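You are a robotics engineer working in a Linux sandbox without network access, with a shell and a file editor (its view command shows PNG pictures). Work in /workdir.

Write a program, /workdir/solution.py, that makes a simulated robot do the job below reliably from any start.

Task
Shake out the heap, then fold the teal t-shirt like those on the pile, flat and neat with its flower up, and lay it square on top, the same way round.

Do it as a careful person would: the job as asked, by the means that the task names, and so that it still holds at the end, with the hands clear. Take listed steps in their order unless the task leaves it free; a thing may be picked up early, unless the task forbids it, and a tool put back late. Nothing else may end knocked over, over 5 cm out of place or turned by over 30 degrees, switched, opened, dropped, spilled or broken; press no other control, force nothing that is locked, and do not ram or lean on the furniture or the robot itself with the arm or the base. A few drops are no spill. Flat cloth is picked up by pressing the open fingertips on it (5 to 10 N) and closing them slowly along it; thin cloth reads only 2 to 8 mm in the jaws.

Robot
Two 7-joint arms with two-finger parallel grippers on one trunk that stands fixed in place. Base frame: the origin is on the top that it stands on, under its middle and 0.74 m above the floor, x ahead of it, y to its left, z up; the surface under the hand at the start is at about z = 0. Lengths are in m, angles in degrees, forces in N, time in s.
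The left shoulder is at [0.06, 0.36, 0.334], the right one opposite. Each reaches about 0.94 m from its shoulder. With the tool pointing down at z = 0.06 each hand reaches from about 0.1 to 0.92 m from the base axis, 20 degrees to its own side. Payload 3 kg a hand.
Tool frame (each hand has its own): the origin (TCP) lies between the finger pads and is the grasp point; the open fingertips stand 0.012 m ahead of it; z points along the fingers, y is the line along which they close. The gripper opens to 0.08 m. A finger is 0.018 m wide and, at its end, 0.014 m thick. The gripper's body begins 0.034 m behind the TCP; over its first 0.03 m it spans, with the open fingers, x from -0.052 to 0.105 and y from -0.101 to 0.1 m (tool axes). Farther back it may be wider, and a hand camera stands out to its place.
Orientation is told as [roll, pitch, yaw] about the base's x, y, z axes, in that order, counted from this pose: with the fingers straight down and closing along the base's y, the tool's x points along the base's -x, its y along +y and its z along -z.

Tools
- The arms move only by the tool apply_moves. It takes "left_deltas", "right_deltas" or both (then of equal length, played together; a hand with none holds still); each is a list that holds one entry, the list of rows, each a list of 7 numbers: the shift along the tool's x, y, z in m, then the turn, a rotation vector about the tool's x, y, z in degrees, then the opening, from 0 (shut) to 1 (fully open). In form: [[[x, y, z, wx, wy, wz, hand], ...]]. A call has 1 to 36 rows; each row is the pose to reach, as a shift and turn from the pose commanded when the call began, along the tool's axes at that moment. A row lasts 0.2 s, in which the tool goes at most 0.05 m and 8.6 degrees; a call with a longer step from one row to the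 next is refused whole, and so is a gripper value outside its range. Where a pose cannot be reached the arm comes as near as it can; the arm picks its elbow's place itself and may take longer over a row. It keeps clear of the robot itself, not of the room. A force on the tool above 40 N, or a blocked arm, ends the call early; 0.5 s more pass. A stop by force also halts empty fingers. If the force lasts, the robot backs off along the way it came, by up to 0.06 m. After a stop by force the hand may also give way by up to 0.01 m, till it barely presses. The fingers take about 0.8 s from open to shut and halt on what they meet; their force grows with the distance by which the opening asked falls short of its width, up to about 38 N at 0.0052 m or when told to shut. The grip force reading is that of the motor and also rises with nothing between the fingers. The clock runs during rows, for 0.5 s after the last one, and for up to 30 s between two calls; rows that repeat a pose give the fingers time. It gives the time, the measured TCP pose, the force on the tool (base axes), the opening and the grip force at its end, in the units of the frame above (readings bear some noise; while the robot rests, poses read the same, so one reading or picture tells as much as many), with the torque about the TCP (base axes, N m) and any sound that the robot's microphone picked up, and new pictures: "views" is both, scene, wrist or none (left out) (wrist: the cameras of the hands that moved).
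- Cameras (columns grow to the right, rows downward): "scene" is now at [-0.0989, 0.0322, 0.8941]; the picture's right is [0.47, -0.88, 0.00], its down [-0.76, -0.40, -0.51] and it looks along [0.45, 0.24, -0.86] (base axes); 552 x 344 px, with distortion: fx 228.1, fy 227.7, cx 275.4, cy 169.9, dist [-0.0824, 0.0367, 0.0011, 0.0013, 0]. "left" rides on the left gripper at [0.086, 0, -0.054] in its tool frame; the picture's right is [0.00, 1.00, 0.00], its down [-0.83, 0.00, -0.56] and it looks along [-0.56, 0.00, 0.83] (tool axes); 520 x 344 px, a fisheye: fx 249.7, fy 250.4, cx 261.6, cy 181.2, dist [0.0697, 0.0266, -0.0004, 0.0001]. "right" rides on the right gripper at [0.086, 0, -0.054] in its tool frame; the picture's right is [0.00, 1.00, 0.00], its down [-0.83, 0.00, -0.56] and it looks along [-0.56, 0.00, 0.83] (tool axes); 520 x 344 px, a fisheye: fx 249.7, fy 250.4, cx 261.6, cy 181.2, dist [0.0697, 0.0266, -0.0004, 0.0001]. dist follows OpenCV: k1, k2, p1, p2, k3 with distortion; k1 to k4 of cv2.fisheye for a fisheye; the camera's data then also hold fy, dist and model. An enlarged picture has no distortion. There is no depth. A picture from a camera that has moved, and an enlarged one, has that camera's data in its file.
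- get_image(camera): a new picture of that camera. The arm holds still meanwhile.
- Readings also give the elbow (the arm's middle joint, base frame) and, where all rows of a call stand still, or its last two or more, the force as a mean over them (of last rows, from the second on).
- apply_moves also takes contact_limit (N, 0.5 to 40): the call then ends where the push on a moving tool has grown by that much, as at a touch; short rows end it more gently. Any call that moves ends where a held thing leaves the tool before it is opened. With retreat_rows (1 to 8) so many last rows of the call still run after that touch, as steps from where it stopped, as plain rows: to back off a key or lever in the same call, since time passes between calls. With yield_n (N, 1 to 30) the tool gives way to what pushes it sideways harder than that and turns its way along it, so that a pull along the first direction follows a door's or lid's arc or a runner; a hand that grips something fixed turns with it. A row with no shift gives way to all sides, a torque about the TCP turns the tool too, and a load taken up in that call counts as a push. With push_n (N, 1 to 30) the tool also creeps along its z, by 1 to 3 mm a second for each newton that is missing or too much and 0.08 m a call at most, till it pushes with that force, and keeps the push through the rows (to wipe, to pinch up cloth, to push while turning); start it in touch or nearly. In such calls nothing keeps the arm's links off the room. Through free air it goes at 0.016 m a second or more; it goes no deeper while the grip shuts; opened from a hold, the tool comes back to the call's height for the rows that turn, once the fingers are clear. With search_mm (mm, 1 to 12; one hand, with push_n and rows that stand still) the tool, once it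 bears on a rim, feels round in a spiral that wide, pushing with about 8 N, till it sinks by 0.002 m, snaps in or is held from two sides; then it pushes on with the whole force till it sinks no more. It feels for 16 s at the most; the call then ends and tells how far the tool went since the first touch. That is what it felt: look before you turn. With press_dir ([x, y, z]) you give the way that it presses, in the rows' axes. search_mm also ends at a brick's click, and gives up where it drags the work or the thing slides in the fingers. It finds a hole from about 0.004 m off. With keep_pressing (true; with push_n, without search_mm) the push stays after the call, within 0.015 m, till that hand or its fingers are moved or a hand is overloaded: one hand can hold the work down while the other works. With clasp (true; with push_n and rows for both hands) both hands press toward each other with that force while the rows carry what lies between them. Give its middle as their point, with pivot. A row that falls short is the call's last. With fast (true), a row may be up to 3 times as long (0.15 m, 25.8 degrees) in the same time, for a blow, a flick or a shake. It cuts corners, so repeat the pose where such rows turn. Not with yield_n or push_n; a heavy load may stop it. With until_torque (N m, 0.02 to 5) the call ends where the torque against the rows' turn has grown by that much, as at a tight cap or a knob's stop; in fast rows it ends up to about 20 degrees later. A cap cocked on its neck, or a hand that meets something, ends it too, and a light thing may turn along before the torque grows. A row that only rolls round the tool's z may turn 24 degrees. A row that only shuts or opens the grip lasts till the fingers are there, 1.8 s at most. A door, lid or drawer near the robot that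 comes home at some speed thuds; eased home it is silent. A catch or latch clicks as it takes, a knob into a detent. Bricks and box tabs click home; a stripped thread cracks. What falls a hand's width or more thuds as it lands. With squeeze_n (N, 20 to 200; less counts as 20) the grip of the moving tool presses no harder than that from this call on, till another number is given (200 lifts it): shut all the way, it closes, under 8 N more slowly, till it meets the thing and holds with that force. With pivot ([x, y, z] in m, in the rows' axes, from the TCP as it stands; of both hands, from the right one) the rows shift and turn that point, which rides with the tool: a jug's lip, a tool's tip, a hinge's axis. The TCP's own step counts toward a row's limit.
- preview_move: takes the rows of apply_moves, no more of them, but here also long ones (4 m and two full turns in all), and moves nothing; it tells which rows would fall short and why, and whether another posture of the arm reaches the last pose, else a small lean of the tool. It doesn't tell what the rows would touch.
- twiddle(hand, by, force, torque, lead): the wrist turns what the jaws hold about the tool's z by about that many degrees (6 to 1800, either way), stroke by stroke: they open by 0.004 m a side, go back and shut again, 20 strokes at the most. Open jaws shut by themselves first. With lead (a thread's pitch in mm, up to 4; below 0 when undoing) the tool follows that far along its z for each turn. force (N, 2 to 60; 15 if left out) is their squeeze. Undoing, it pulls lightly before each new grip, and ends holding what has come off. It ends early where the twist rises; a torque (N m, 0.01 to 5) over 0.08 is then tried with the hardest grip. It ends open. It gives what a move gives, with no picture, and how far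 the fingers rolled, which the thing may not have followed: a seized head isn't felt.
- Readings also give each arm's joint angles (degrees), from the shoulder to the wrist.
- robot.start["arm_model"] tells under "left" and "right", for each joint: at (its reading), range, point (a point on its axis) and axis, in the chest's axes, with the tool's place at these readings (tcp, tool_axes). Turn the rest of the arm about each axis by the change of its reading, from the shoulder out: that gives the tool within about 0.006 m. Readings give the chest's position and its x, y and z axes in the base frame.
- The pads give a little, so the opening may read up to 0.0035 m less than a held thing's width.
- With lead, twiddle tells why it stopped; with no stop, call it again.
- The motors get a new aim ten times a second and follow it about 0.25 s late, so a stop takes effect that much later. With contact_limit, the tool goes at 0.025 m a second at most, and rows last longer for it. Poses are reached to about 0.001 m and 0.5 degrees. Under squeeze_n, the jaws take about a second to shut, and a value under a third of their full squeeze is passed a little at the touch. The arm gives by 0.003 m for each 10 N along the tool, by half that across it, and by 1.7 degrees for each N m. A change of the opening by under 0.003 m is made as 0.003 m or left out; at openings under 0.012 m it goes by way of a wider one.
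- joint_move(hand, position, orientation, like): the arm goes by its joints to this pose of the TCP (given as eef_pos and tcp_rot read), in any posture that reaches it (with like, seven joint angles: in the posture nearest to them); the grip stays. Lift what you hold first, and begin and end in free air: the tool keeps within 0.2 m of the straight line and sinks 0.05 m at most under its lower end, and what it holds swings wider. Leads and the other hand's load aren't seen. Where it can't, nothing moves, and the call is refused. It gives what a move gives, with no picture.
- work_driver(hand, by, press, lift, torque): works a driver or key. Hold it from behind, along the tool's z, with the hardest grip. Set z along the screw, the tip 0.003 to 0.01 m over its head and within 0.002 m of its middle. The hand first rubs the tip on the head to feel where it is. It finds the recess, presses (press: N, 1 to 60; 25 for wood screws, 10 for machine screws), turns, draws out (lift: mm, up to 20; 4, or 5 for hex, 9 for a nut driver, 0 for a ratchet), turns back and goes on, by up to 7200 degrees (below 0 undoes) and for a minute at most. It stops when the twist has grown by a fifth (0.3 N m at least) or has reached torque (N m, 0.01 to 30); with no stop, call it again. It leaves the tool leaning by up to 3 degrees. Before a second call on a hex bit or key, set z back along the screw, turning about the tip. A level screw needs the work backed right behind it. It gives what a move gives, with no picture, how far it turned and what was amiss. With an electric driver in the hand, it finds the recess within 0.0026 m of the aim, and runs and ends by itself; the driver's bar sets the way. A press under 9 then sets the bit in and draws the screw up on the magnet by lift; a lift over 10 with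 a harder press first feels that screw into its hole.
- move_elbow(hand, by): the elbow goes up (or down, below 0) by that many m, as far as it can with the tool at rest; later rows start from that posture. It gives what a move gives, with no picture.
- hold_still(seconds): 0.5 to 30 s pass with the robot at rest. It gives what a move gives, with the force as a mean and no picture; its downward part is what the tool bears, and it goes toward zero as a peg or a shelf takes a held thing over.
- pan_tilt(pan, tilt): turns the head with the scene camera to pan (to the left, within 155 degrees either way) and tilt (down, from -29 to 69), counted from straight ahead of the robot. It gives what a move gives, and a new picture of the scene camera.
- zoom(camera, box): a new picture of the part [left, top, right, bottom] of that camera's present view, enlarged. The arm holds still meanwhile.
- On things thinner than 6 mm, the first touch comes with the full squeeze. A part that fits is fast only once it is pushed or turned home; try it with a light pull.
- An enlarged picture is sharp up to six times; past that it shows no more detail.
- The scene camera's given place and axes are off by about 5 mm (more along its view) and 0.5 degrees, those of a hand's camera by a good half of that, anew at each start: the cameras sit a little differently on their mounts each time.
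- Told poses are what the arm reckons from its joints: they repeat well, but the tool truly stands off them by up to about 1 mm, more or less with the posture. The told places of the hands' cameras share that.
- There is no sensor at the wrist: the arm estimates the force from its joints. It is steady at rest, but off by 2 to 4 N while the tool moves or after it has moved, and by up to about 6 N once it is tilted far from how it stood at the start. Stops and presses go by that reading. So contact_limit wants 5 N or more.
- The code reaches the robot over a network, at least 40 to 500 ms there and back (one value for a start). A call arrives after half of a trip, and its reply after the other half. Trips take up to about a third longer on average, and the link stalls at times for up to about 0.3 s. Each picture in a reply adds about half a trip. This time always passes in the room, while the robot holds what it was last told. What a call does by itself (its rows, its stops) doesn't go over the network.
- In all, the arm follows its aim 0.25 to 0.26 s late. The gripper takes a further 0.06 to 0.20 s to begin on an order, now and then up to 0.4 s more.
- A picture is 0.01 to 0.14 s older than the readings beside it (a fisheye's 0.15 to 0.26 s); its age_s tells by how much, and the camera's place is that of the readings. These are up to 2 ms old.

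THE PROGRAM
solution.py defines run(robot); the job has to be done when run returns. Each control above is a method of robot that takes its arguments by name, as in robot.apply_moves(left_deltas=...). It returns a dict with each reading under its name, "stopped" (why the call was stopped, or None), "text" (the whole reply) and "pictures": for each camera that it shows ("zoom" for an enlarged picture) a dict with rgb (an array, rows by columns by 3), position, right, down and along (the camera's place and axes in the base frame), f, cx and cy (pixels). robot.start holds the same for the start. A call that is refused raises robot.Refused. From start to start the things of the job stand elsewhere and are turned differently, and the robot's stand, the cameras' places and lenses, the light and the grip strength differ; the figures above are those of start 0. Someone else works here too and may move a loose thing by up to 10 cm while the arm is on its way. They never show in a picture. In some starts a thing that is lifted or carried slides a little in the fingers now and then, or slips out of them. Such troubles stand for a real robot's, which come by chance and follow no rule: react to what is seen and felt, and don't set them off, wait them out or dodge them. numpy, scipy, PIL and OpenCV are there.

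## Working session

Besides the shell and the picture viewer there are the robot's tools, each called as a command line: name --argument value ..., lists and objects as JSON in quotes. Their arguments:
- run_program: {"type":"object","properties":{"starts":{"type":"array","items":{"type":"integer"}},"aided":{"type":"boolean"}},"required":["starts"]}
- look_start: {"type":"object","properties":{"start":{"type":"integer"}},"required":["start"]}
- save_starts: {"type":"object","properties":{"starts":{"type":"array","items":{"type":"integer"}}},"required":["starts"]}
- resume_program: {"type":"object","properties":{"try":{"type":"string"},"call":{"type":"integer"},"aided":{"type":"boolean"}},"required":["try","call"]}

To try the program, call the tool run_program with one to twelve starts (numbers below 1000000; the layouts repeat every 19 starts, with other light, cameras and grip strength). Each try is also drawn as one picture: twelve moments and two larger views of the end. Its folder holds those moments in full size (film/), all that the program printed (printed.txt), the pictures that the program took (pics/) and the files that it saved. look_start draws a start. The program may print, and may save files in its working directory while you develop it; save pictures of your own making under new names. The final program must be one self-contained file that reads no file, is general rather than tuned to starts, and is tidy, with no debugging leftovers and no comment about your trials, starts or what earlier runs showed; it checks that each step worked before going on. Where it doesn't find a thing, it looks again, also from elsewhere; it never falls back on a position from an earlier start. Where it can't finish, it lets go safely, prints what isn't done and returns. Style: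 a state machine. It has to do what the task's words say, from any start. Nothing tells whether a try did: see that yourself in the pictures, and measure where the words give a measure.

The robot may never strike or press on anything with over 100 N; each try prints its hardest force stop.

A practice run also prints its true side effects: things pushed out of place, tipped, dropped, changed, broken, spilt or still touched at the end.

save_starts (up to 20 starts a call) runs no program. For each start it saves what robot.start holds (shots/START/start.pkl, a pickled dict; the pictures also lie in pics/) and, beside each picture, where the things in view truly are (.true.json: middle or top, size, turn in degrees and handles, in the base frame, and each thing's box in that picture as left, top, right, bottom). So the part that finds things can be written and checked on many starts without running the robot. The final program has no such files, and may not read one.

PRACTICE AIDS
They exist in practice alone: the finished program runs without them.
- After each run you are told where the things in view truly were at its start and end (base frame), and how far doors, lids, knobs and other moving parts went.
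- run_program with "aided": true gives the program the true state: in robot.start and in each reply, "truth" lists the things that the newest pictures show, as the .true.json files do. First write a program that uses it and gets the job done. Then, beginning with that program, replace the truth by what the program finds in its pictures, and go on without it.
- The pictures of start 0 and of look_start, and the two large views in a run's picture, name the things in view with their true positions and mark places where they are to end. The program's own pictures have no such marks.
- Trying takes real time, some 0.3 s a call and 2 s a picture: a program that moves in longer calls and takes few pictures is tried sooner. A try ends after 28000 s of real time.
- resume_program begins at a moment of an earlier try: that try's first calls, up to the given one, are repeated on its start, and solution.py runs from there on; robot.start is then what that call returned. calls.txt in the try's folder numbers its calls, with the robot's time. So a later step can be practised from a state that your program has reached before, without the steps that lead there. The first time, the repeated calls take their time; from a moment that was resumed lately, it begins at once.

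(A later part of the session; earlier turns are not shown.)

```bash
cd /workdir; sed -n 1,380p src/p3.py
```

```text
# ---------------------------------------------------------------- ways for the cloth

SLACK = 0.018


def laying_curve(first, last, depth):
    """Places for a held edge that set the hanging cloth's low end down at first and draw it out to last."""
    shares = ((0.0, 1.08), (0.02, 1.0), (0.125, 0.84), (0.45, 0.51), (0.775, 0.19), (1.0, 0.0))
    return [at(first + along * (last - first), 0.025 + high * (depth - 0.025)) for along, high in shares]


def flap_arc(start, end):
    """Places for a held edge that turn a flap over from start to end."""
    top = 0.35 * np.linalg.norm(end - start)
    return [at(start + (0.5 - 0.5 * math.cos(math.pi * s)) * (end - start),
               0.014 + 0.011 * s + top * abs(math.sin(math.pi * s)) ** 0.8) for s in (0.15, 0.3, 0.5, 0.7, 0.85, 1.0)]


def towing_track(packet, goal, u, v, posts):
    """A cost, and the (place, spin) for the point u, v of a packet that draw it to the goal, clear of the posts.

    A flat thing that is drawn by one point follows like a trailer: a point behind its middle does not slide sideways.
    The track ends a little beyond the goal, for the slack of the cloth that is gathered in the grip.
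    """
    lever = math.hypot(u - packet.length / 2, v)
    drawbar = lever + (packet.length ** 2 + packet.width ** 2) / (12 * lever)
    grips = [f.point(u, v) for f in (packet, goal)]
    first, last = (unit(grip - f.middle()) for grip, f in zip(grips, (packet, goal)))
    s, tracks = np.linspace(0, 1, 10)[:, None], []
    for straight, lead, trail in itertools.product((0.02, 0.06, 0.1, 0.14), (0.2, 0.35, 0.5), (0.2, 0.35, 0.5)):
        a, b = grips[0] - drawbar * first, grips[1] - (drawbar + straight) * last
        far = np.linalg.norm(b - a)
        knots = np.array([a, a + lead * far * first, b - trail * far * last, b])
        axles = np.hstack([(1 - s) ** 3, 3 * s * (1 - s) ** 2, 3 * s * s * (1 - s), s ** 3]) @ knots
        bars = np.array([unit(d) for d in np.hstack([(1 - s) ** 2, 2 * s * (1 - s), s * s]) @ np.diff(knots, axis=0)] + [last] * 2)
        places = np.vstack([axles, b + straight / 2 * last, b + (straight + SLACK) * last]) + drawbar * bars
        spins = [wrap(angle_of(bar) - angle_of(first)) for bar in bars]
        steering = max(abs(wrap(angle_of(step) - angle_of(bar)))
                       for step, bar in zip(np.diff(places, axis=0), bars[1:] + bars[:-1]))
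        room = min(packet.moved(grips[0], place, spin).outside(posts).min() for place, spin in zip(places, spins))
        tracks.append((steering - 150 * straight + 1000 * max(0.0, 0.095 - room), list(zip(places, spins))[1:]))
    return min(tracks, key=lambda track: track[0])


# ---------------------------------------------------------------- the job

BODY_LENGTH = 0.44
SLEEVE_SPAN = 0.41
PACKET_HEIGHT = 0.02
ROUNDING = 0.009
EASY = 10.0
LEANS = [np.zeros(2)] + [size * heading(way) for size in (12, 24) for way in range(0, 360, 45)]
ALL_YAWS = range(-150, 181, 30)


class Missed(Trouble):
    """A pinch came up empty; the shirt lies as it did."""


class Job:
    """The state machine: each state does one step, checks it and returns the next state."""

    def __init__(self, robot):
        self.rig = Rig(robot)
        self.room = self.rig.room
        self.middle = self.reach = 0.0
        self.holder = self.grips = None
        self.passes = self.spreads = self.tows = 0
        self.shirt = self.patch = self.packet = self.flower = None
        self.sides_left, self.face_up = [], False

    def run(self):
        state, troubles, misses = self.survey, 0, 0
        while state:
            try:
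                state, misses = state(), 0
            except Trouble as trouble:
                print(f"{state.__name__}: {trouble}")
                troubles += 1
                if troubles > 12:
                    return self.give_up()
                misses += 1
                if not isinstance(trouble, Missed) or misses > 2:
                    state = self.recover
        print("The shirt lies folded on the pile.")

    # ------------------------------------------------------------ ways and looks

    def home(self, hand):
        return np.array([0.42, 0.34 + 0.3 * self.middle if hand == "left" else self.middle - 0.36, 0.36]), down()

    @staticmethod
    def backed_off(place, axes):
        return place - 0.07 * axes[:, 2], axes

    def lean(self, hand, place):
        """How the wrist has to lean at a place: out near the shoulder, and back near the far edge."""
        out = place[:2] - self.rig.arms[hand].shoulder
        lean = unit(out) * np.interp(np.linalg.norm(out), [0.15, 0.2, 0.27, 0.34, 0.72, 0.86], [42, 33, 18, 0, 0, -22])
        return lean - np.interp(self.room.far - place[0], [0.05, 0.21], [32, 0]) * AHEAD[:2]

    def best(self, offers, purpose):
        ways = self.rig.choose(offers)
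        if ways is None and self.rig.raise_elbows(offers):
            ways = self.rig.choose(offers)
        if ways is None:
            raise Trouble(f"there is no room to {purpose}")
        return ways

    def ways_home(self, hand):
        """Offers of ways to the home pose: first clear of the spot, then straight or as the joints would go."""
        arm, (place, axes), home = self.rig.arms[hand], self.rig.pose[hand], self.home(hand)
        rise = 0.05 * UP * (place[2] < 0.13)
        out = at(unit(place[:2] - arm.shoulder), 0.0)
        shares = np.array([0.25, 0.5, 0.75])
        offers = []
        for shift, righted in itertools.product((
                0 * UP, 0.1 * UP, -0.1 * AHEAD, 0.12 * UP - 0.08 * AHEAD, 0.08 * (UP + out), 0.25 * UP, 0.12 * SIDE[hand] * ACROSS,
                0.12 * (SIDE[hand] * ACROSS - AHEAD), 0.15 * (UP + out)), (0.0, 0.7)[:1 + (-0.97 < axes[2, 2] < -0.6)]):
            clear = place + rise + shift, blend(axes, down(yaw_of(axes)), righted)
            joints = arm.solve(self.rig.joints(hand)[None], clear[0][None], clear[1][None], 20)[0][0]
            swing = arm.tool_at(np.outer(1 - shares, joints) + np.outer(shares, arm.upright(*home)))
            straight = [(clear[0] + s * (home[0] - clear[0]), blend(clear[1], home[1], s)) for s in shares]
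            mixed = [(p, r) for (p, _), (_, r) in zip(straight, swing)]
            offers += [(cost + 100 * np.linalg.norm(shift), [clear, *way, (*home, 1.0)])
                       for cost, way in ((0, straight), (3, mixed), (6, swing))]
        return offers

    def park(self, hands=HANDS):
        """Brings the hands home: together along easy ways if there are such, else one by one and by their joints."""
        rig = self.rig
        away = [h for h in hands if np.linalg.norm(rig.place(h) - self.home(h)[0]) > 0.01]
        together = away and rig.choose({h: self.ways_home(h) for h in away}, EASY)
        if together:
            rig.move(together, speed=0.4)
        for hand in sorted(away, key=lambda h: not rig.clear_swing(h, rig.arms[h].upright(*self.home(h)))):
            for points in (1, 2, 3, 5):
                if rig.swing(hand, *self.home(hand)):
                    break
                offers = [(cost, way[:points]) for cost, way in self.ways_home(hand)]
                rig.move(self.best({hand: offers}, "bring a hand home"), speed=0.4)
        if shut := [h for h in away if rig.grip[h] < 1.0]:
            rig.set_jaws(shut, JAW)

    def overhead(self, spot, height, yaws=(90, -90)):
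        """A hand camera's picture of a spot from above, after which that hand goes home."""
        rig = self.rig
        for hand in sorted(HANDS, key=lambda h: abs(np.linalg.norm(spot[:2] - rig.arms[h].shoulder) - 0.45)):
            offers = []
            for yaw, tilt in itertools.product(yaws, (22, 10, 34, 46, -2)):
                axes = down(yaw, tilt)
                sight = axes @ turn(ACROSS, -22)[:, 2]
                place = spot + sight * height / sight[2] - axes @ HAND_CAMERA
                offers.append((abs(tilt - 22) + 0.02 * abs(yaw + 45 * SIDE[hand]), [(place, axes, 1.0), self.home(hand)]))
            way = rig.choose({hand: offers})
            if way:
                rig.move({hand: way[hand][:1]}, speed=0.4, rest=1)
                pic = rig.picture(hand)
                self.park([hand])
                return pic
        raise Trouble("there is no room to look from above")

    def look_at_shirt(self, spot, height=0.52, yaws=(90, -90), z=0.006):
        """The shirt as it lies on the free top, about a spot."""
        for _ in range(2):
            found = patches(self.overhead(at(spot, 0.0), height, yaws), z, self.room.bounds(), self.room.pile)
            if found and found[0].whole:
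                return found[0]
            spot, height = found[0].centre if found else spot, height + 0.06
        raise Trouble("the shirt is not to be seen")

    def look_at_folded(self, spot, within=0.25):
        """The folded shirt that lies on top near a spot, and the picture's patch of it; None if there is none."""
        for height in (0.34, 0.44):
            for patch in patches(self.overhead(spot, height, ALL_YAWS), spot[2], self.room.bounds()):
                if np.linalg.norm(patch.centre - spot[:2]) < within and as_folded(patch):
                    return as_folded(patch), patch
        return None

    def seen(self, spot):
        """The newest picture's patch of the shirt if nothing has been done to it since, or else a new one."""
        patch, self.patch = self.patch or self.look_at_shirt(spot), None
        return patch

    # ------------------------------------------------------------ pinching and laying

    def pinch_offer(self, cost, spot, axes, onward, floor=0.0):
        """An offer of a way down to a pinch, on by some places or poses, and back off."""
        low = at(spot, floor + tip_height(axes)), axes
        way = [self.backed_off(*low), low] + [point if isinstance(point, tuple) else (point, axes) for point in onward]
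        return cost, way + [self.backed_off(*way[-1])]

    @staticmethod
    def attitudes(yaws, tilts=(0, 10, -10, 20, -20, 30, 40)):
        """(cost, axes) for each (cost, yaw), tilted as need be."""
        return [(cost + 0.5 * abs(tilt), down(yaw, tilt)) for (cost, yaw), tilt in itertools.product(yaws, tilts)]

    @staticmethod
    def yaws_across(direction, skews=(0, 12, -12, 24, -24)):
        """(cost, yaw) for jaws that close along a direction, either way round."""
        return [(abs(skew), wrap(angle_of(direction) + flip + skew)) for flip in (90, -90) for skew in skews]

    def scoops(self, out, roll):
        """(cost, axes) for jaws that close over an edge that faces the way out, with the outer finger lower."""
        return [(cost, turn(at(left_of(out), 0.0), roll) @ axes)
                for cost, axes in self.attitudes(self.yaws_across(out, [0]), (0, 15, -15, 30, 45))]

    def pinch(self, ways, opening, inward=None, thickness=0.008):
        """Presses the open fingertips on the cloth at each way's second point and closes them slowly along it.

        At an edge the hand follows the closing jaws inward, so that the outer finger scoops the edge up.
        """
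        rig, share = self.rig, opening / JAW
        starts = {h: (p + thickness * r[:, 2] / r[2, 2], r) for h, (_, (p, r), *_) in ways.items()}
        rig.move({h: [(*way[0], share)] for h, way in ways.items()}, speed=0.4)
        rig.move({h: [start] for h, start in starts.items()}, speed=0.2)
        paths = {}
        for hand, (place, axes) in starts.items():
            shift = 0.001 * axes[:, 0]
            if inward is not None:
                shift = 0.012 * at(unit(axes[:2, 1] * (axes[:2, 1] @ inward)), 0.0)
            closing = [(place + shift * min(1, k / 4) + 0.0003 * (k % 2) * axes[:, 0], axes, max(0.0, share * (1 - k / 4)))
                       for k in range(1, 7)]
            paths[hand] = [(place, axes, share)] * 6 + closing
        rig.play(paths, push_n=7)
        if not all(rig.holds(h) for h in ways):
            self.let_go(list(ways))
            raise Missed("a pinch came up empty")

    def let_go(self, hands, opening=0.028, sweep=(0.0, 0.0)):
        """Opens the jaws, brushes the freed edge on by the step sweep, and draws the hands back."""
        rig = self.rig
        rig.set_jaws(hands, opening)
        for share, retreat in ((1, 0.0), (1, 0.04), (0, 0.04)):
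            ends = {h: rig.place(h) + share * at(sweep, 0.0) for h in hands}
            ways = {h: [(end,), self.backed_off(end - retreat * AHEAD, rig.axes(h))] for h, end in ends.items()}
            if rig.safe(ways):
                rig.move(ways, speed=0.2)
                break
        self.park(hands)

    def laying(self, apart, depth, first, last, lift=(), spin=0.0):
        """The hands' ways to hang the cloth over first and to lay it out to last.

        They go there by the places in lift and turn by spin; apart is the step from the right hand to the left.
        """
        self.rig.raise_elbows(HANDS, 25)
        for stretch in (1.0, 0.8, 0.6):
            offers = {h: [] for h in HANDS}
            for hand, twist, extra in itertools.product(HANDS, (0, 25, -25, 50, -50, 80, -80), LEANS):
                aside, held = SIDE[hand] * apart / 2, self.rig.axes(hand)
                way = [(p, leaning(yaw_of(held) + spin + twist, self.lean(hand, p) + extra))
                       for p in laying_curve(last + stretch * (first - last) + aside, last + aside, depth)]
                place, axes = way.pop()
                way.append((at(place, max(place[2], tip_height(axes, 0.04) + 0.008)), axes))
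                way[:0] = [(p[hand], blend(held, way[0][1], k / len(lift))) for k, p in enumerate(lift)]
                cost = 0.3 * abs(twist) + 0.5 * np.linalg.norm(extra) + max(0.0, -extra @ unit(aside))
                offers[hand].append((cost, way + [(at(place, tip_height(axes) + 0.003),), self.backed_off(*way[-1])]))
            if ways := self.rig.choose(offers):
                return {h: w[:len(lift) + 1] for h, w in ways.items()}, {h: w[len(lift) + 1:-2] for h, w in ways.items()}
        raise Trouble("there is no room to lay the shirt out")

    def lay(self, ways):
        rig = self.rig
        rig.move(ways, speed=0.2, ease=3)
        self.grips, self.face_up = {h: rig.place(h)[:2] for h in HANDS}, False
        self.let_go(HANDS, 0.04)

    def shake(self, hands):
        rig = self.rig
        rises = (-0.08, -0.08, 0.0, 0.0, -0.08, -0.08, 0.0, 0.0)
        rig.play({h: [(rig.place(h) + rise * UP, rig.axes(h), 0.0) for rise in rises] for h in hands}, fast=True)

    def on_axis(self, x, span=0.0):
        """The spot x ahead in the middle of the free top, with room beside the pile for hands that are a span apart."""
        return np.array([x, min(self.middle, self.room.pile.corners()[:, 1].min() - 0.05 - span / 2)])

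    @staticmethod
    def pair(centre, apart, z):
        return {h: at(centre + SIDE[h] * apart / 2, z) for h in HANDS}

    # ------------------------------------------------------------ states: finding things

    def survey(self):
        """Measures the top's edges and finds the pile."""
        rig, room = self.rig, self.room
        self.park()
        views = []
        for pan, tilt in ((45, 58), (0, 62), (25, 45), (-35, 62), (70, 62)):
            views.append(rig.head_view(pan, tilt))
            far, left = table_edges(views)
            if left and len(views) > 1:
                break
        else:
            raise Trouble("the edges of the top are not to be seen")
        room.far, room.left = far, left
        seen = [p for pic in views for p in patches(pic, 0.04, room.bounds())]
        seen.sort(key=lambda p: (as_folded(p) is None, -p.centre[1]))
        spots = [p.centre for p in seen if as_folded(p)][:1]
        if not spots and left > 0.65:
            spots.append(np.array([0.2, 0.55]))
        for spot in spots + [p.centre for p in seen] + [np.array([0.45, y]) for y in np.arange(-0.4, left - 0.15, 0.3)]:
            if self.measure_pile(spot):
                return self.grab
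        raise Trouble("the pile is not to be seen")

    def measure_pile(self, spot):
        """Finds the pile near a spot, and its height from two views of the flower."""
        room = self.room
        found = self.look_at_folded(at(spot, (room.pile_top or 0.04) - ROUNDING), 0.13 if room.pile else 0.25)
        if found and not room.pile_top:
            top = self.flower_height(found[1])
            if top is None:
                return False
            room.pile_top = top
            found = self.look_at_folded(at(found[1].centre, top - ROUNDING))
        if found:
            room.pile = found[0]
            self.middle = min(0.0, room.pile.corners()[:, 1].min() - 0.215)
        return bool(found)

    def flower_height(self, patch):
        first = patch.pic
        out = unit(patch.centre - first["position"][:2] + 0.03 * AHEAD[:2])
        for shift in (0.13 * AHEAD[:2], -0.13 * out, 0.13 * left_of(out), -0.13 * left_of(out)):
            second = self.look_at_folded(at(patch.centre + shift, patch.z))
            if second and np.linalg.norm(second[1].pic["position"] - first["position"]) > 0.08:
                views = patch, second[1]
                origins = [p.pic["position"] for p in views]
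                point, miss = crossing(origins, [unit(at(p.flower(), p.z) - o) for p, o in zip(views, origins)])
                if miss < 0.008 and 0.005 < point[2] < 0.15:
                    return point[2]
        return None

    def find_shirt(self):
        """Where to take hold of the loose shirt, and the height of what it lies on."""
        room = self.room
        for pan, tilt in ((0, 62), (45, 58), (-40, 62)):
            found = patches(self.rig.head_view(pan, tilt), 0.03, room.bounds(), room.pile)
            if found and found[0].area > 0.005:
                break
        for spot in [p.centre for p in found[:1]] + [room.pile.middle(), self.on_axis(0.4)]:
            found = patches(self.overhead(at(spot, 0.03), 0.42, ALL_YAWS), 0.03, room.bounds(), room.pile)
            if found and found[0].area > 0.003:
                return found[0].thickest(), 0.0
        return room.pile.middle(), room.pile_top

    # ------------------------------------------------------------ states: shaking out

    def hang_place(self, z):
        return at(self.on_axis(min(0.45, self.room.far - 0.29)), z)

    def grab(self):
        """Takes the heap by its top, or else pinches the shirt wherever it lies."""
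        rig = self.rig
        self.park()
        spot, floor = self.find_shirt()
        attitudes = self.attitudes([(0.1 * abs(yaw), yaw) for yaw in ALL_YAWS])
        for hand in sorted(HANDS, key=lambda h: abs(np.linalg.norm(spot - rig.arms[h].shoulder) - 0.52)):
            offers = [(cost, [(at(spot, 0.2), axes), (at(spot, floor + 0.02 + tip_height(axes)),), (at(spot, 0.3),),
                              self.home(hand)]) for cost, axes in attitudes]
            ways = rig.choose({hand: offers})
            if ways:
                break
        else:
            raise Trouble("the shirt lies out of reach")
        above = ways[hand][0]
        rig.move({hand: [above]}, speed=0.4, rest=1)
        found = patches(rig.picture(hand), floor + 0.04, self.room.bounds(), None if floor else self.room.pile)
        if not any(p.covers(spot[None])[0] for p in found):
            raise Missed("the shirt is no longer under the hand")
        if self.holder is None:
            rig.move({hand: [(at(spot, floor + 0.055),)]})
            rig.set_jaws([hand], 0.0)
        if not rig.holds(hand):
            self.pinch({hand: self.pinch_offer(0, spot, above[1], [], floor)[1]}, 0.05, thickness=0.015)
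        self.holder = hand
        return self.hang
```

```bash
cd /workdir; sed -n 380,770p src/p3.py
```

```text
        return self.hang

    def hang(self):
        """Lifts what one hand holds over the free top and shakes it."""
        rig, hand = self.rig, self.holder
        (place, axes), top = rig.pose[hand], self.hang_place(0.66)
        offers = []
        for yaw, out, lean in itertools.product(range(-90, 91, 30), (0.0, 0.06), (0, 25, 50)):
            up = at(place + out * AHEAD, max(place[2], 0.3))
            via = at((up + top) / 2 + (0.03 + out) * AHEAD, max(place[2], 0.5))
            last = leaning(yaw, lean * unit(rig.arms[hand].shoulder - top[:2]))
            offers.append((0.1 * abs(wrap(yaw - yaw_of(axes))) + 0.2 * abs(yaw + 45 * SIDE[hand]) + 100 * out + 0.3 * lean,
                           [(up,), (via, blend(axes, last, 0.5)), (top, last)]))
        rig.move(self.best({hand: offers}, "lift the shirt"), speed=0.35, ease=4)
        self.shake([hand])
        rig.head_view(angle_of(top + 0.1 * AHEAD), 50)
        self.passes = self.spreads = 0
        return self.take_lowest

    def take_lowest(self):
        """The free hand takes the lowest tip of the hanging shirt."""
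        rig, hand = self.rig, OTHER[self.holder]
        grip, scene = rig.place(self.holder), rig.close_view()
        outline = hanging_outline(scene, grip)
        if outline is None or not rig.holds(self.holder):
            raise Trouble("nothing hangs from the hand")
        low = np.clip(on_plane(scene, outline, grip, AHEAD)[:, 2].min() + 0.04, grip[2] - 0.45, grip[2] - 0.2)
        for rise in (0.0, 0.09, -0.06, 0.04):
            offers = []
            for azimuth, pitch in itertools.product((105, 90, 120, 75, 60), (15, 0, -12)):
                axes = level(-azimuth * SIDE[hand], pitch)
                stand = at(grip, low + rise + 0.003 * (15 - pitch)) - 0.19 * axes[:, 2] * [1, 1, 0]
                step = 0.05 * axes[:, 1] * np.sign(axes[0, 1])
                offers.append((0.2 * abs(azimuth - 100) + 0.6 * (15 - pitch),
                               [(stand + step, axes, 1.0), (stand - step,), (at(grip, low),)]))
            way = rig.choose({hand: offers})
            if way is None:
                continue
            views = []
            for point in way[hand][:2]:
                rig.move({hand: [point]}, speed=0.4, rest=1, views="wrist")
                views.append(rig.now["pictures"][hand])
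            tip = lowest_tip(rig.close_view(), *views, grip)
            if tip is not None and self.take_tip(hand, tip):
                self.passes += 1
                self.reach = grip[2] - tip[2]
                if self.passes > 5:
                    raise Trouble("the shirt does not come to hang by its corners")
                return self.spread_by_corners if self.passes > 1 and self.reach > 0.385 else self.pass_over
        raise Trouble("the lowest tip was not caught")

    def take_tip(self, hand, tip):
        rig = self.rig
        offers = []
        for azimuth, pitch in itertools.product((105, 90, 120, 75, 60), (15, 0, -12)):
            axes = level(-azimuth * SIDE[hand], pitch)
            change = Rotation.from_matrix(rig.axes(hand).T @ axes).magnitude()
            offers.append((30 * change, [(tip - 0.09 * axes[:, 2], axes), (tip + 0.003 * axes[:, 2],)]))
        way = rig.choose({hand: offers})
        if way is None:
            return False
        rig.move(way, ease=1)
        rig.set_jaws([hand], 0.0)
        if not rig.holds(hand):
            rig.move({hand: [(rig.place(hand) - 0.14 * rig.axes(hand)[:, 2], None, 1.0)]})
        return rig.holds(hand)

    def pass_over(self):
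        """The lower hand rises with its tip, and the upper one lets go."""
        rig, old, new = self.rig, self.holder, OTHER[self.holder]

        def beside(hand, out, z):
            return self.hang_place(z) + out * SIDE[hand] * ACROSS

        offers = {old: [], new: []}
        for azimuth in (100, 85, 115, 70):
            cost, lets, takes = 0.3 * abs(azimuth - 100), -azimuth * SIDE[old], -azimuth * SIDE[new]
            offers[old].append((cost, [(beside(old, 0.13, 0.58), level(lets, -50)), (beside(old, 0.12, 0.63), level(lets, -10))]))
            offers[new].append((cost, [(beside(new, 0.07, 0.53), level(takes, 0)), (beside(new, 0.0, 0.78), level(takes, -20))]))
        rig.move(self.best(offers, "change hands"), speed=0.35, ease=3)
        rig.set_jaws([old], JAW)
        self.holder = new
        rig.move({old: [(beside(old, 0.21, 0.58),), (beside(old, 0.2, 0.42),)]}, speed=0.35, rest=2)
        return self.take_lowest

    # ------------------------------------------------------------ states: spreading

    def spread_by_corners(self):
        """Draws the two held corners apart and lays the shirt out, so that its free sleeve trails."""
        rig, span = self.rig, self.reach + 0.05
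        first = min(0.58, self.room.far - 0.15)
        halfway = self.pair(self.on_axis(first - 0.08, span), (span - 0.08) * ACROSS[:2], 0.45)
        rig.move(self.best({h: [(0.3 * abs(azimuth - 100), [(halfway[h], level(-azimuth * SIDE[h], -50))])
                                for azimuth in (100, 115, 130, 85, 70)] for h in HANDS}, "open the shirt"), speed=0.35)
        hang, lay = self.laying(span * ACROSS[:2], 0.28, self.on_axis(first, span), self.on_axis(max(0.25, first - 0.29), span))
        rig.move(hang, speed=0.3, ease=3)
        self.lay(lay)
        return self.examine

    def examine(self):
        """Goes on by the hem of what was laid out if that lies open, or else by the sleeves."""
        self.patch = self.look_at_shirt(self.on_axis(self.grips["left"][0] + 0.14))
        self.shirt = open_hem(self.patch)
        self.spreads += 1
        if self.spreads > 4:
            raise Trouble("the hem does not come to lie open")
        return self.spread_by_hem if self.shirt else self.spread_by_sleeves

    def spread_by_sleeves(self):
        """Pinches the trailing tip and the held corner that is farther from it, and lays the shirt out by them."""
        patch = self.seen(self.on_axis(self.grips["left"][0] + 0.14))
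        tip = patch.edge[np.argmax(patch.edge[:, 0])]
        keeper = max(HANDS, key=lambda h: np.linalg.norm(self.grips[h] - tip))
        held = patch.edge[np.argmax(patch.edge[:, 1] * SIDE[keeper] - 0.5 * np.abs(patch.edge[:, 0] - self.grips[keeper][0]))]
        spots = {h: p + 0.025 * patch.inward(p) for h, p in ((keeper, held), (OTHER[keeper], tip))}
        span = min(SLEEVE_SPAN, np.linalg.norm(spots["left"] - spots["right"]) + 0.05)
        first = min(0.62, self.room.far - 0.1)
        lift = [{h: at(spots[h], 0.1) for h in HANDS}, self.pair(self.on_axis(0.43), (span - 0.04) * ACROSS[:2], 0.33)]
        attitudes = self.attitudes([(0.15 * abs(yaw), yaw) for yaw in range(-90, 91, 30)])
        self.pinch(self.best({h: [self.pinch_offer(cost, spots[h], axes, [p[h] for p in lift]) for cost, axes in attitudes]
                              for h in HANDS}, "pinch the sleeves"), 0.04)
        hang, lay = self.laying(span * ACROSS[:2], 0.35, self.on_axis(first, span), self.on_axis(max(0.22, first - 0.36), span), lift)
        self.rig.move(hang, speed=0.3, ease=3, rest=2)
        self.lay(lay)
        return self.examine

    def spread_by_hem(self):
        """Hangs the shirt by its hem, with the flower away from the robot if the hands can turn so far, and shakes it."""
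        patch = self.seen(self.shirt.point(0.2))
        shirt = self.shirt = as_body(patch, self.shirt.along, 0.16) or open_hem(patch)
        self.spreads += 1
        if shirt is None or self.spreads > 8:
            raise Trouble("the shirt does not come to lie flat")
        corners = [np.minimum(shirt.point(patch.end(shirt, edge + inward) + 0.018, edge + inward), [self.room.far - 0.082, 1.0])
                   for edge, inward in zip(patch.sides(shirt, 0.03), (0.028, -0.028))]
        face_up = self.face_up or any(np.linalg.norm(middle - shirt.point(0.28)) < 0.05 for middle, _ in patch.flowers())
        left, right = corners[::-1] if face_up else corners
        away = self.ways_by_hem(left, right)
        ways = away or self.ways_by_hem(right, left)
        if ways is None:
            self.patch = patch
            return self.spread_by_sleeves
        self.pinch(ways, 0.04)
        self.rig.move({h: way[2:-1] for h, way in ways.items()}, ease=3)
        self.shake(HANDS)
        grip = (self.rig.place("left") + self.rig.place("right")) / 2
        self.rig.head_view(angle_of(grip + 0.1 * AHEAD), 50)
        return self.turn_round if (face_up and not away) or flower_shows(self.rig.close_view(), grip) else self.lay_face_down

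    def ways_by_hem(self, left, right):
        """The hands' ways to pinch the hem at two spots and to hang it across before the robot, or None."""
        shirt, spots, apart, top = self.shirt, {"left": left, "right": right}, left - right, self.hang_place(0.0)[:2]
        spin = wrap(90.0 - angle_of(apart))
        if abs(spin) > 120:
            return None
        lift = []
        for k, (centre, z) in enumerate(((shirt.point(0.07), 0.11), (shirt.point(0.16), 0.33), (top, 0.48), (top, 0.54))):
            step = turned(apart, spin * k / 3)
            lift.append(self.pair((min(centre[0], self.room.far - 0.16 - abs(step[0]) / 2), centre[1]), step, z))
        offers = {h: [] for h in HANDS}
        for hand, (cost, axes) in itertools.product(HANDS, self.attitudes(self.yaws_across(apart, (0, 15, -15, 35, -35, 60, -60)))):
            yaw = yaw_of(axes) + spin
            if abs(yaw) < 135:
                poses = [(places[hand], blend(axes, down(np.clip(yaw, -75, 75)), k / 3)) for k, places in enumerate(lift)]
                offers[hand].append(self.pinch_offer(cost + max(0.0, abs(yaw) - 75), spots[hand], axes, poses))
        return self.rig.choose(offers)

    def turn_round(self):
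        """Lays the shirt whose flower faces the robot across the top, where the hands can change corners."""
        rig = self.rig
        apart = (rig.place("left") - rig.place("right"))[:2]
        last = self.on_axis(min(0.43, self.room.far - 0.315)) + 0.15 * ACROSS[:2]
        lift = [self.pair(self.hang_place(0.0)[:2], turned(apart, spin), 0.5) for spin in (30, 60)]
        hang, lay = self.laying(turned(apart, 90), 0.33, last - 0.27 * ACROSS[:2], last, lift, 90.0)
        rig.move(hang, ease=4, rest=2)
        self.lay(lay)
        self.shirt, self.face_up = Frame(last, -ACROSS[:2]), True
        self.patch = self.look_at_shirt(self.shirt.point(0.15), yaws=ALL_YAWS)
        return self.spread_by_hem

    def lay_face_down(self):
        """Lays the hanging shirt down away from the robot, collar first."""
        rig = self.rig
        last = self.on_axis(np.clip(self.room.far - 0.085, 0.57, 0.68))
        hang, lay = self.laying((rig.place("left") - rig.place("right"))[:2], BODY_LENGTH - 0.015, last - 0.42 * AHEAD[:2], last)
        rig.move(hang, ease=4, rest=2)
        self.lay(lay)
        self.shirt = Frame(last, -AHEAD[:2])
        return self.check_flat

    def check_flat(self):
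        """Checks that the shirt lies face down at its full length, with the collar in the middle."""
        patch = self.patch = self.look_at_shirt(self.shirt.point(0.2))
        shirt = as_body(patch, self.shirt.along, 0.2)
        if shirt is None:
            return self.spread_by_hem
        us, vs = shirt.local(patch.edge)
        neck = vs[us > shirt.length - 0.025]
        neck = (neck.min() + neck.max()) / 2
        shoulders = np.ptp(patch.sides(shirt, shirt.length - 0.08))
        if patch.flower_area > 0.0003 or shirt.length < BODY_LENGTH - 0.025 or abs(neck) > 0.03 or shoulders < 0.28:
            return self.spread_by_hem
        shirt.along = unit(shirt.point(shirt.length, neck) - shirt.origin)
        self.shirt, self.sides_left = shirt, [1.0, -1.0]
        return self.fold_side

    # ------------------------------------------------------------ states: folding

    def crease(self, u):
        """How far from the middle the side folds run: they close in toward the hem, which goes underneath."""
        return self.room.pile.width / 2 + np.interp(u, [0.0, self.shirt.length], [-0.004, 0.002])

    def fold_side(self):
        """Folds one side in, by its hem corner and its sleeve."""
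        shirt, side = self.shirt, self.sides_left[0]
        patch = self.seen(shirt.middle())
        inward = -side * left_of(shirt.along)
        folds = []
        for u in (shirt.length - 0.105, max(0.03, shirt.origin[0] - self.room.far + 0.093)):
            edge = side * patch.sides(shirt, u)[side > 0]
            spot = shirt.point(u, side * (edge - 0.005))
            folds.append((spot, flap_arc(spot + 0.012 * inward, shirt.point(u, side * (2 * self.crease(u) - edge + 0.021)))))
        outer = "left" if inward[1] < 0 else "right"
        attitudes = self.attitudes(self.yaws_across(inward))
        for order in ((OTHER[outer], outer), (outer, OTHER[outer])):
            ways = self.rig.choose({h: [self.pinch_offer(cost, spot, axes, arc) for cost, axes in attitudes]
                                    for h, (spot, arc) in zip(order, folds)})
            if ways:
                break
        else:
            raise Trouble("there is no room to fold the side")
        self.pinch(ways, 0.035, inward)
        self.rig.move({h: way[2:-1] for h, way in ways.items()}, speed=0.15)
        self.let_go(HANDS, sweep=0.02 * inward)
        self.patch = self.look_at_shirt(shirt.middle())
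        steps = np.linspace(0.03, shirt.length - 0.05, 12)
        errors = [side * self.patch.sides(shirt, u)[side > 0] - self.crease(u) for u in steps]
        if np.abs(errors).max() > 0.035:
            raise Trouble("a side fold is not straight")
        self.sides_left.pop(0)
        return self.fold_side if self.sides_left else self.fold_half

    def fold_half(self):
        """Lifts the shirt by its shoulders, which draws the hem away from the wall, and lays them over the hem."""
        rig, shirt = self.rig, self.shirt
        patch = self.seen(shirt.middle())
        onward, top = -shirt.along, shirt.local(patch.edge)[0].max()
        across = np.mean(patch.sides(shirt, top - 0.06))
        back = Frame(shirt.point(top, across), onward)
        spots = {h: back.point(patch.end(back, 0.075 * SIDE[h]) + 0.02, 0.075 * SIDE[h]) for h in HANDS}
        hem = Frame(shirt.point(patch.end(shirt, across) + 0.115, across), shirt.along)

        offers = {h: [] for h in HANDS}
        for hand, skew, pitch in itertools.product(HANDS, (0, 15, 30, 45, 60), (0, 15, 30)):
            end = hem.local(spots[hand])[0] - 0.05
            over = [(0.02, 0.12), (0.035, 0.25), (end - 0.15, 0.195), (end - 0.1, 0.155), (end - 0.05, 0.1),
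                    (end - 0.015, 0.055), (end, 0.04), (end + 0.025, 0.04)]
            for cost, axes in self.scoops(turned(shirt.along, -skew * SIDE[hand]), 5):
                poses = [(at(spots[hand] + s * onward, z), turn(ACROSS, -pitch * np.interp(k, [1, 5], [0, 1])) @ axes)
                         for k, (s, z) in enumerate(over)]
                offers[hand].append(self.pinch_offer(2 * cost + 0.3 * abs(skew - 15) + 0.3 * pitch, spots[hand], axes, poses, 0.003))
        ways = self.best(offers, "fold the collar over")
        self.pinch(ways, 0.045, onward, 0.01)
        rig.move({h: way[2:4] for h, way in ways.items()}, speed=0.15, rest=2, views="wrist")
        ends = [p.end(hem, v) for h in HANDS for p in patches(rig.now["pictures"][h], 0.005, self.room.bounds(), self.room.pile)[:1]
                for v in (-0.02, 0.0, 0.02)]
        ends = [u for u in ends if abs(u) < 0.06]
        shift = at(np.median(ends or [0.0]) * hem.along, 0.0)
        rig.move({h: [(p + shift, r) for p, r in way[4:-2]] for h, way in ways.items()}, speed=0.15)
        self.let_go(HANDS, sweep=0.025 * onward)
        self.packet = Frame(hem.point(0.22) + shift[:2], onward, 0.22)
        return self.check_packet

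    def check_packet(self):
        """Checks that the packet has its flower up and is as square and as large as those on the pile."""
        pile = self.room.pile
        patch = self.look_at_shirt(self.packet.middle(), 0.38, ALL_YAWS, PACKET_HEIGHT)
        packet, flowers = as_folded(patch), patch.flowers()
        if not (packet and flowers) or max(abs(packet.length - pile.length), abs(packet.width - pile.width)) > 0.025:
            raise Trouble("the packet is not as neat as those on the pile")
        if not self.measure_pile(pile.middle()):
            raise Trouble("the pile is not to be seen")
        self.packet, self.tows = packet, 0
        self.flower = packet.local(flowers[0][0]), flowers[0][1] - angle_of(packet.along)
        return self.tow

    # ------------------------------------------------------------ states: stacking

    def goal(self):
        """Where the packet is to lie."""
        pile, packet = self.room.pile, self.packet
        return packet.moved(packet.middle(), pile.middle(), wrap(angle_of(pile.along) - angle_of(packet.along)))

    def tow(self):
        """Draws the packet onto the pile by its fold."""
        rig, pile, top, packet = self.rig, self.room.pile, self.room.pile_top, self.packet
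        side = np.sign(packet.local(pile.middle())[1])
        posts = np.array([rig.arms[h].shoulder for h in HANDS] + [MAST[0, :2]])
        offers = {h: [] for h in HANDS}
        for inset, skews in ((0.02, (45, 25, 65)), (0.04, (20, 0)), (0.065, (0,))):
            v = side * (packet.width / 2 - inset)
            spot = packet.point(0.018, v)
            price, track = towing_track(packet, self.goal(), 0.018, v, posts)
            floor = top if pile.outside(spot) == 0 else 0.0
            heights = [np.interp(pile.outside(p), [0.03, 0.12], [top + 0.04, 0.03]) for p, _ in track]
            for skew, hand, share in itertools.product(skews, HANDS, (0.0, 0.5, 1.0)):
                for cost, axes in self.scoops(turned(-packet.along, -side * skew), 8):
                    onward = [at(spot, floor + 0.028)]
                    for (place, spin), z in zip(track, heights):
                        lean = share * self.lean(hand, place)
                        onward.append((at(place, z), leaning(0.0, lean) @ TOOL_DOWN @ turn(UP, spin) @ axes))
                    offers[hand].append(self.pinch_offer(price + cost + 300 * inset + 0.3 * abs(skew - skews[0]) + 10 * share,
                                                         spot, axes, onward, floor + 0.004))
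        for hand in sorted(HANDS, key=lambda h: -SIDE[h] * side):
            ways = rig.choose({hand: offers[hand]})
            if ways:
                break
        else:
            raise Trouble("there is no room to bring the packet to the pile")
        self.tows += 1
        spot = ways[hand][1][0][:2]
        self.pinch(ways, 0.05, unit(packet.middle() - spot), 0.016)
        yaw = yaw_of(rig.axes(hand))
        try:
            rig.move({hand: ways[hand][2:-1]}, speed=0.12)
        finally:
            self.packet = packet.moved(spot, rig.place(hand)[:2], wrap(yaw_of(rig.axes(hand)) - yaw))
        self.let_go([hand], 0.035)
        return self.check_stack

    def check_stack(self):
        """Finds the packet by its flower, and checks that it lies square on the pile with nothing sticking out."""
        pile, packet, (flower, petal) = self.room.pile, self.packet, self.flower
        z = (self.room.pile_top if pile.outside(packet.middle()) < 0.03 else 0.0) + PACKET_HEIGHT
        found = patches(self.overhead(at(packet.middle(), z), 0.38, ALL_YAWS), z, self.room.bounds())
        seen = [(*f, patch) for patch in found for f in patch.flowers()]
        expected = packet.point(*flower)
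        middle, spin, patch = min(seen, key=lambda f: np.linalg.norm(f[0] - expected), default=(None,) * 3)
        if middle is None or np.linalg.norm(middle - expected) > 0.08:
            self.packet = None
            raise Trouble("the packet did not keep its shape")
        packet = self.packet = packet.moved(expected, middle, (spin - petal - angle_of(packet.along) + 36) % 72 - 36)
        if np.abs(np.subtract(pile.local(packet.corners()), pile.local(pile.corners()))).max() < 0.022:
            outline = patch.box(pile.along)
            if outline.length < max(pile.length, packet.length) + 0.025 and outline.width < max(pile.width, packet.width) + 0.025:
                return None
        elif self.tows < 4 and np.linalg.norm(packet.middle() - pile.middle()) > 0.06:
            return self.tow
        self.packet = None
        raise Trouble("the packet does not lie square on the pile")

    # ------------------------------------------------------------ states: trouble

    def recover(self):
        """Goes on with the packet if there is one, else from one hand's hold of the shirt or from wherever that lies."""
        rig = self.rig
        self.patch = None
        holding = [h for h in HANDS if rig.holds(h) and not self.flower][:1]
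        free = [h for h in HANDS if h not in holding]
        rig.set_jaws(free, 0.03)
        self.park(free)
        if self.room.pile is None:
            return self.survey
        if holding:
            self.holder = holding[0]
            return self.hang
        if self.packet and self.flower:
            return self.check_stack
        self.flower = None
        self.measure_pile(self.room.pile.middle())
        return self.grab

    def give_up(self):
        try:
            self.rig.set_jaws(HANDS, JAW)
            self.park()
        except Trouble as trouble:
            print(f"The hands could not be drawn back: {trouble}")
        print("Not done: the shirt does not lie folded on the pile.")


def run(robot):
    Job(robot).run()
```

```bash
cd /workdir; ls dev runs; cat dev/build.py dev/stop.py dev/stop2.py dev/model.py dev/s8.py dev/s8p.py dev/trace.py dev/lg.sh; cat dev/hook.py 2>/dev/null
```

```text
dev:
all.sh
balls.py
base.py
build.py
cam.py
core.py
e1.py
e2.py
e3.py
e4.py
e5.py
e6.py
e7.py
e8.py
e9.py
h1.py
hook.py
hook2.py
hull.py
k1.py
k2.py
k3.py
k4.py
k5.py
k6.py
k7.py
k8.py
kb.py
kin.py
last.sh
lg.sh
mock.py
model.py
mont.py
r1.py
r2.py
r3.py
r4.py
r5.py
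rb.py
s8.py
s8p.py
show.sh
stop.py
stop2.py
t_arm.py
t_hem.py
t_mask.py
t_table.py
tc.py
tops.py
trace.py
tv.py
tw.py
tw2.py
w1.py
x.py

runs:
002_start1
003_start6
004_start6
005_start0
005_start10
005_start3
005_start6
006_start0
006_start10
006_start11
006_start12
006_start17
006_start2
006_start3
006_start4
006_start5
006_start6
006_start7
006_start8
007_start3
008_start3
009_start3
010_start3
011_start3
012_start12
012_start2
014_start3
015_start3
016_start3
017_start3
018_start3
019_start1
019_start3
019_start6
019_start8
020_start8
021_start8
022_start8
023_start8
024_start8
025_start8
026_start8
027_start8
028_start0
028_start10
028_start14
028_start15
028_start2
028_start7
import sys,re
s=open('src/p1.py').read()+open('src/p2.py').read()+open('src/p3.py').read()
if len(sys.argv)>1:
    body=s[s.index('# ------------------------------------------------------------ states'):]
    states=[n for n in re.findall(r'    def (\w+)\(self\):',body) if n not in ('find_shirt','hem_from_head','give_up','goal')]
    s+='\n_STATES=%r\n'%states+open('dev/hook2.py').read()
    for f in sys.argv[1:]:
        if f!='-': s+=open(f).read()
open('solution.py','w').write(s)
compile(s,'solution.py','exec')
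def _stop(self):
    self.rig.picture('scene')
    return None
Job.recover = _stop
_let = Job.let_go
def _let2(self, hands, *a, **k):
    log('   let_go', {h: (self.rig.place(h), yaw_of(self.rig.axes(h)), self.rig.axes(h)[:, 2]) for h in hands})
    return _let(self, hands, *a, **k)
Job.let_go = _let2
_pinch = Job.pinch
def _pinch2(self, ways, *a, **k):
    log('   pinch', {h: (w[1][0], yaw_of(w[1][1]), w[1][1][:, 2]) for h, w in ways.items()})
    return _pinch(self, ways, *a, **k)
Job.pinch = _pinch2
_rec = Job.recover
def _stop(self):
    self.recovers = getattr(self, 'recovers', 0) + 1
    if self.recovers > 2 or self.rig.now['t'] > 230:
        self.rig.picture('scene')
        log('DEV STOP')
        return None
    return _rec(self)
_stop.__name__ = 'recover'
Job.recover = _stop

_MODEL={'left': {'at': [-14.09, -29.87, -1.03, 146.25, -0.49, 63.62, -14.73], 'range': [[-164.0, 164.0], [-99.0, 99.0], [-164.0, 164.0], [6.0, 174.0], [-164.0, 164.0], [-33.0, 179.0], [-209.0, 119.0]], 'point': [[0.06, 0.36, 0.0], [0.06, 0.36, 0.0], [-0.0926, 0.3217, 0.2741], [-0.0236, 0.3405, 0.3151], [0.3443, 0.4382, 0.2184], [0.3443, 0.4382, 0.2184], [0.4294, 0.4605, 0.1114]], 'axis': [[0.0, 0.0, -1.0], [-0.2435, 0.9699, 0.0], [0.483, 0.1213, -0.8672], [-0.2586, 0.9659, -0.009], [-0.8664, -0.2279, 0.4444], [-0.255, 0.967, -0.0013], [-0.0003, 0.0013, 1.0]], 'slides': [False, False, False, False, False, False, False], 'tcp': [0.4295, 0.4603, 0.0114], 'tool_axes': [[-1.0, -0.0007, -0.0003], [-0.0007, 1.0, -0.0013], [0.0003, -0.0013, -1.0]]}, 'right': {'at': [34.8, 6.98, 4.65, 103.92, -0.61, 69.09, 39.56], 'range': [[-164.0, 164.0], [-99.0, 99.0], [-164.0, 164.0], [6.0, 174.0], [-164.0, 164.0], [-33.0, 179.0], [-209.0, 119.0]], 'point': [[0.06, -0.36, 0.0], [0.06, -0.36, 0.0], [0.0915, -0.3381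, 0.3137], [0.1547, -0.286, 0.3037], [0.4543, -0.0391, 0.244], [0.4543, -0.0391, 0.244], [0.5221, 0.0171, 0.137]], 'axis': [[0.0, 0.0, 1.0], [-0.5707, 0.8212, 0.0], [0.0998, 0.0693, 0.9926], [-0.6349, 0.7725, 0.0099], [0.7196, 0.596, -0.3563], [-0.6379, 0.7701, -0.0001], [0.0005, 0.0003, -1.0]], 'slides': [False, False, False, False, False, False, False], 'tcp': [0.5221, 0.0171, 0.037], 'tool_axes': [[-1.0, -0.0013, -0.0005], [-0.0013, 1.0, 0.0003], [0.0005, 0.0003, -1.0]]}}
_init = Job.__init__
def _init2(self, robot):
    robot.start.setdefault('arm_model', _MODEL)
    _init(self, robot)
Job.__init__ = _init2
def _setup(self):
    r = self.room
    r.far, r.left, r.pile, r.pile_top = 0.645, 0.84, Frame(np.array([0.072, 0.563]), heading(4), 0.217, 0.180), 0.042
    self.middle = 0.0
    self.shirt = Frame(np.array([0.57, 0.0]), -AHEAD[:2])
    return self.check_flat
Job.survey = _setup
_init = Job.__init__
def _init2(self, robot):
    robot.start.setdefault('arm_model', _MODEL)
    _init(self, robot)
Job.__init__ = _init2
def _setup(self):
    r = self.room
    r.far, r.left, r.pile, r.pile_top = 0.645, 0.84, Frame(np.array([0.072, 0.563]), heading(4), 0.217, 0.180), 0.042
    self.middle = 0.0
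    self.shirt = Frame(np.array([0.57, 0.0]), -AHEAD[:2])
    self.packet = Frame(np.array([0.29, 0.01]), AHEAD[:2], 0.21)
    return self.check_packet
Job.survey = _setup
_let = Job.let_go
def _let2(self, hands, *a, **k):
    log('   let_go', {h: (self.rig.place(h), yaw_of(self.rig.axes(h)), self.rig.axes(h)[:, 2]) for h in hands})
    return _let(self, hands, *a, **k)
Job.let_go = _let2
_pinch = Job.pinch
def _pinch2(self, ways, *a, **k):
    log('   pinch', {h: (w[1][0], yaw_of(w[1][1]), w[1][1][:, 2]) for h, w in ways.items()})
    return _pinch(self, ways, *a, **k)
Job.pinch = _pinch2
# usage: lg.sh run [from-state-regex] ; brief log without plain moves
grep -v TRUE runs/$1/log.txt | grep -v -E "^#[0-9]+ (apply|joint|move_)[^!]*$" | cut -c1-${2:-230}


import time as _time, json as _json
_T0 = _time.time()
_call = Rig.call
TRUTH = {}
_LOG = open('log.txt', 'w')
def log(*a):
    print(*[np.round(x, 4).tolist() if isinstance(x, (np.ndarray, np.floating, float)) else x for x in a], file=_LOG, flush=True)
def _traced(self, tool, **o):
    r = _call(self, tool, **o)
    self.n = getattr(self, 'n', 0) + 1
    for t in r.get('truth') or []:
        TRUTH[t['name']] = t
    if 'left_eef_pos' in r:
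        f = lambda v: ' '.join('%.3f' % x for x in v)
        g = lambda v: ' '.join('%.0f' % x for x in v)
        notes = [l[:420] for l in r['text'].split('\n') if any(w in l for w in ('leant', 'stopped', 'short', 'sound', 'thud', 'could not', 'near as', 'reach', 'slower', 'longer'))]
        n = len((o.get('left_deltas') or o.get('right_deltas') or [[]])[0])
        log('#%d %s n=%d t=%.1f w=%.0f' % (self.n, tool[:5], n, r['t'], _time.time() - _T0),
              *['| %s %s F %s w %.4f q %s' % (h[0], f(r[h + '_eef_pos']), ' '.join('%.1f' % x for x in r[h + '_contact_force']), r[h + '_gripper_width'], g(r[h + '_joint angles'])) for h in HANDS if h + '_deltas' in o or o.get('hand') == h], *(['!!'] + notes if notes else []))
    t = [t for t in r.get('truth') or [] if t['name'] == 'teal t-shirt']
    if t and r.get('pictures'):
        log('#%d TRUE' % self.n, _json.dumps({k: v for k, v in t[0].items() if k not in ('name', 'box', 'boxes', 'centre', 'corners')}))
    return r
Rig.call = _traced
```

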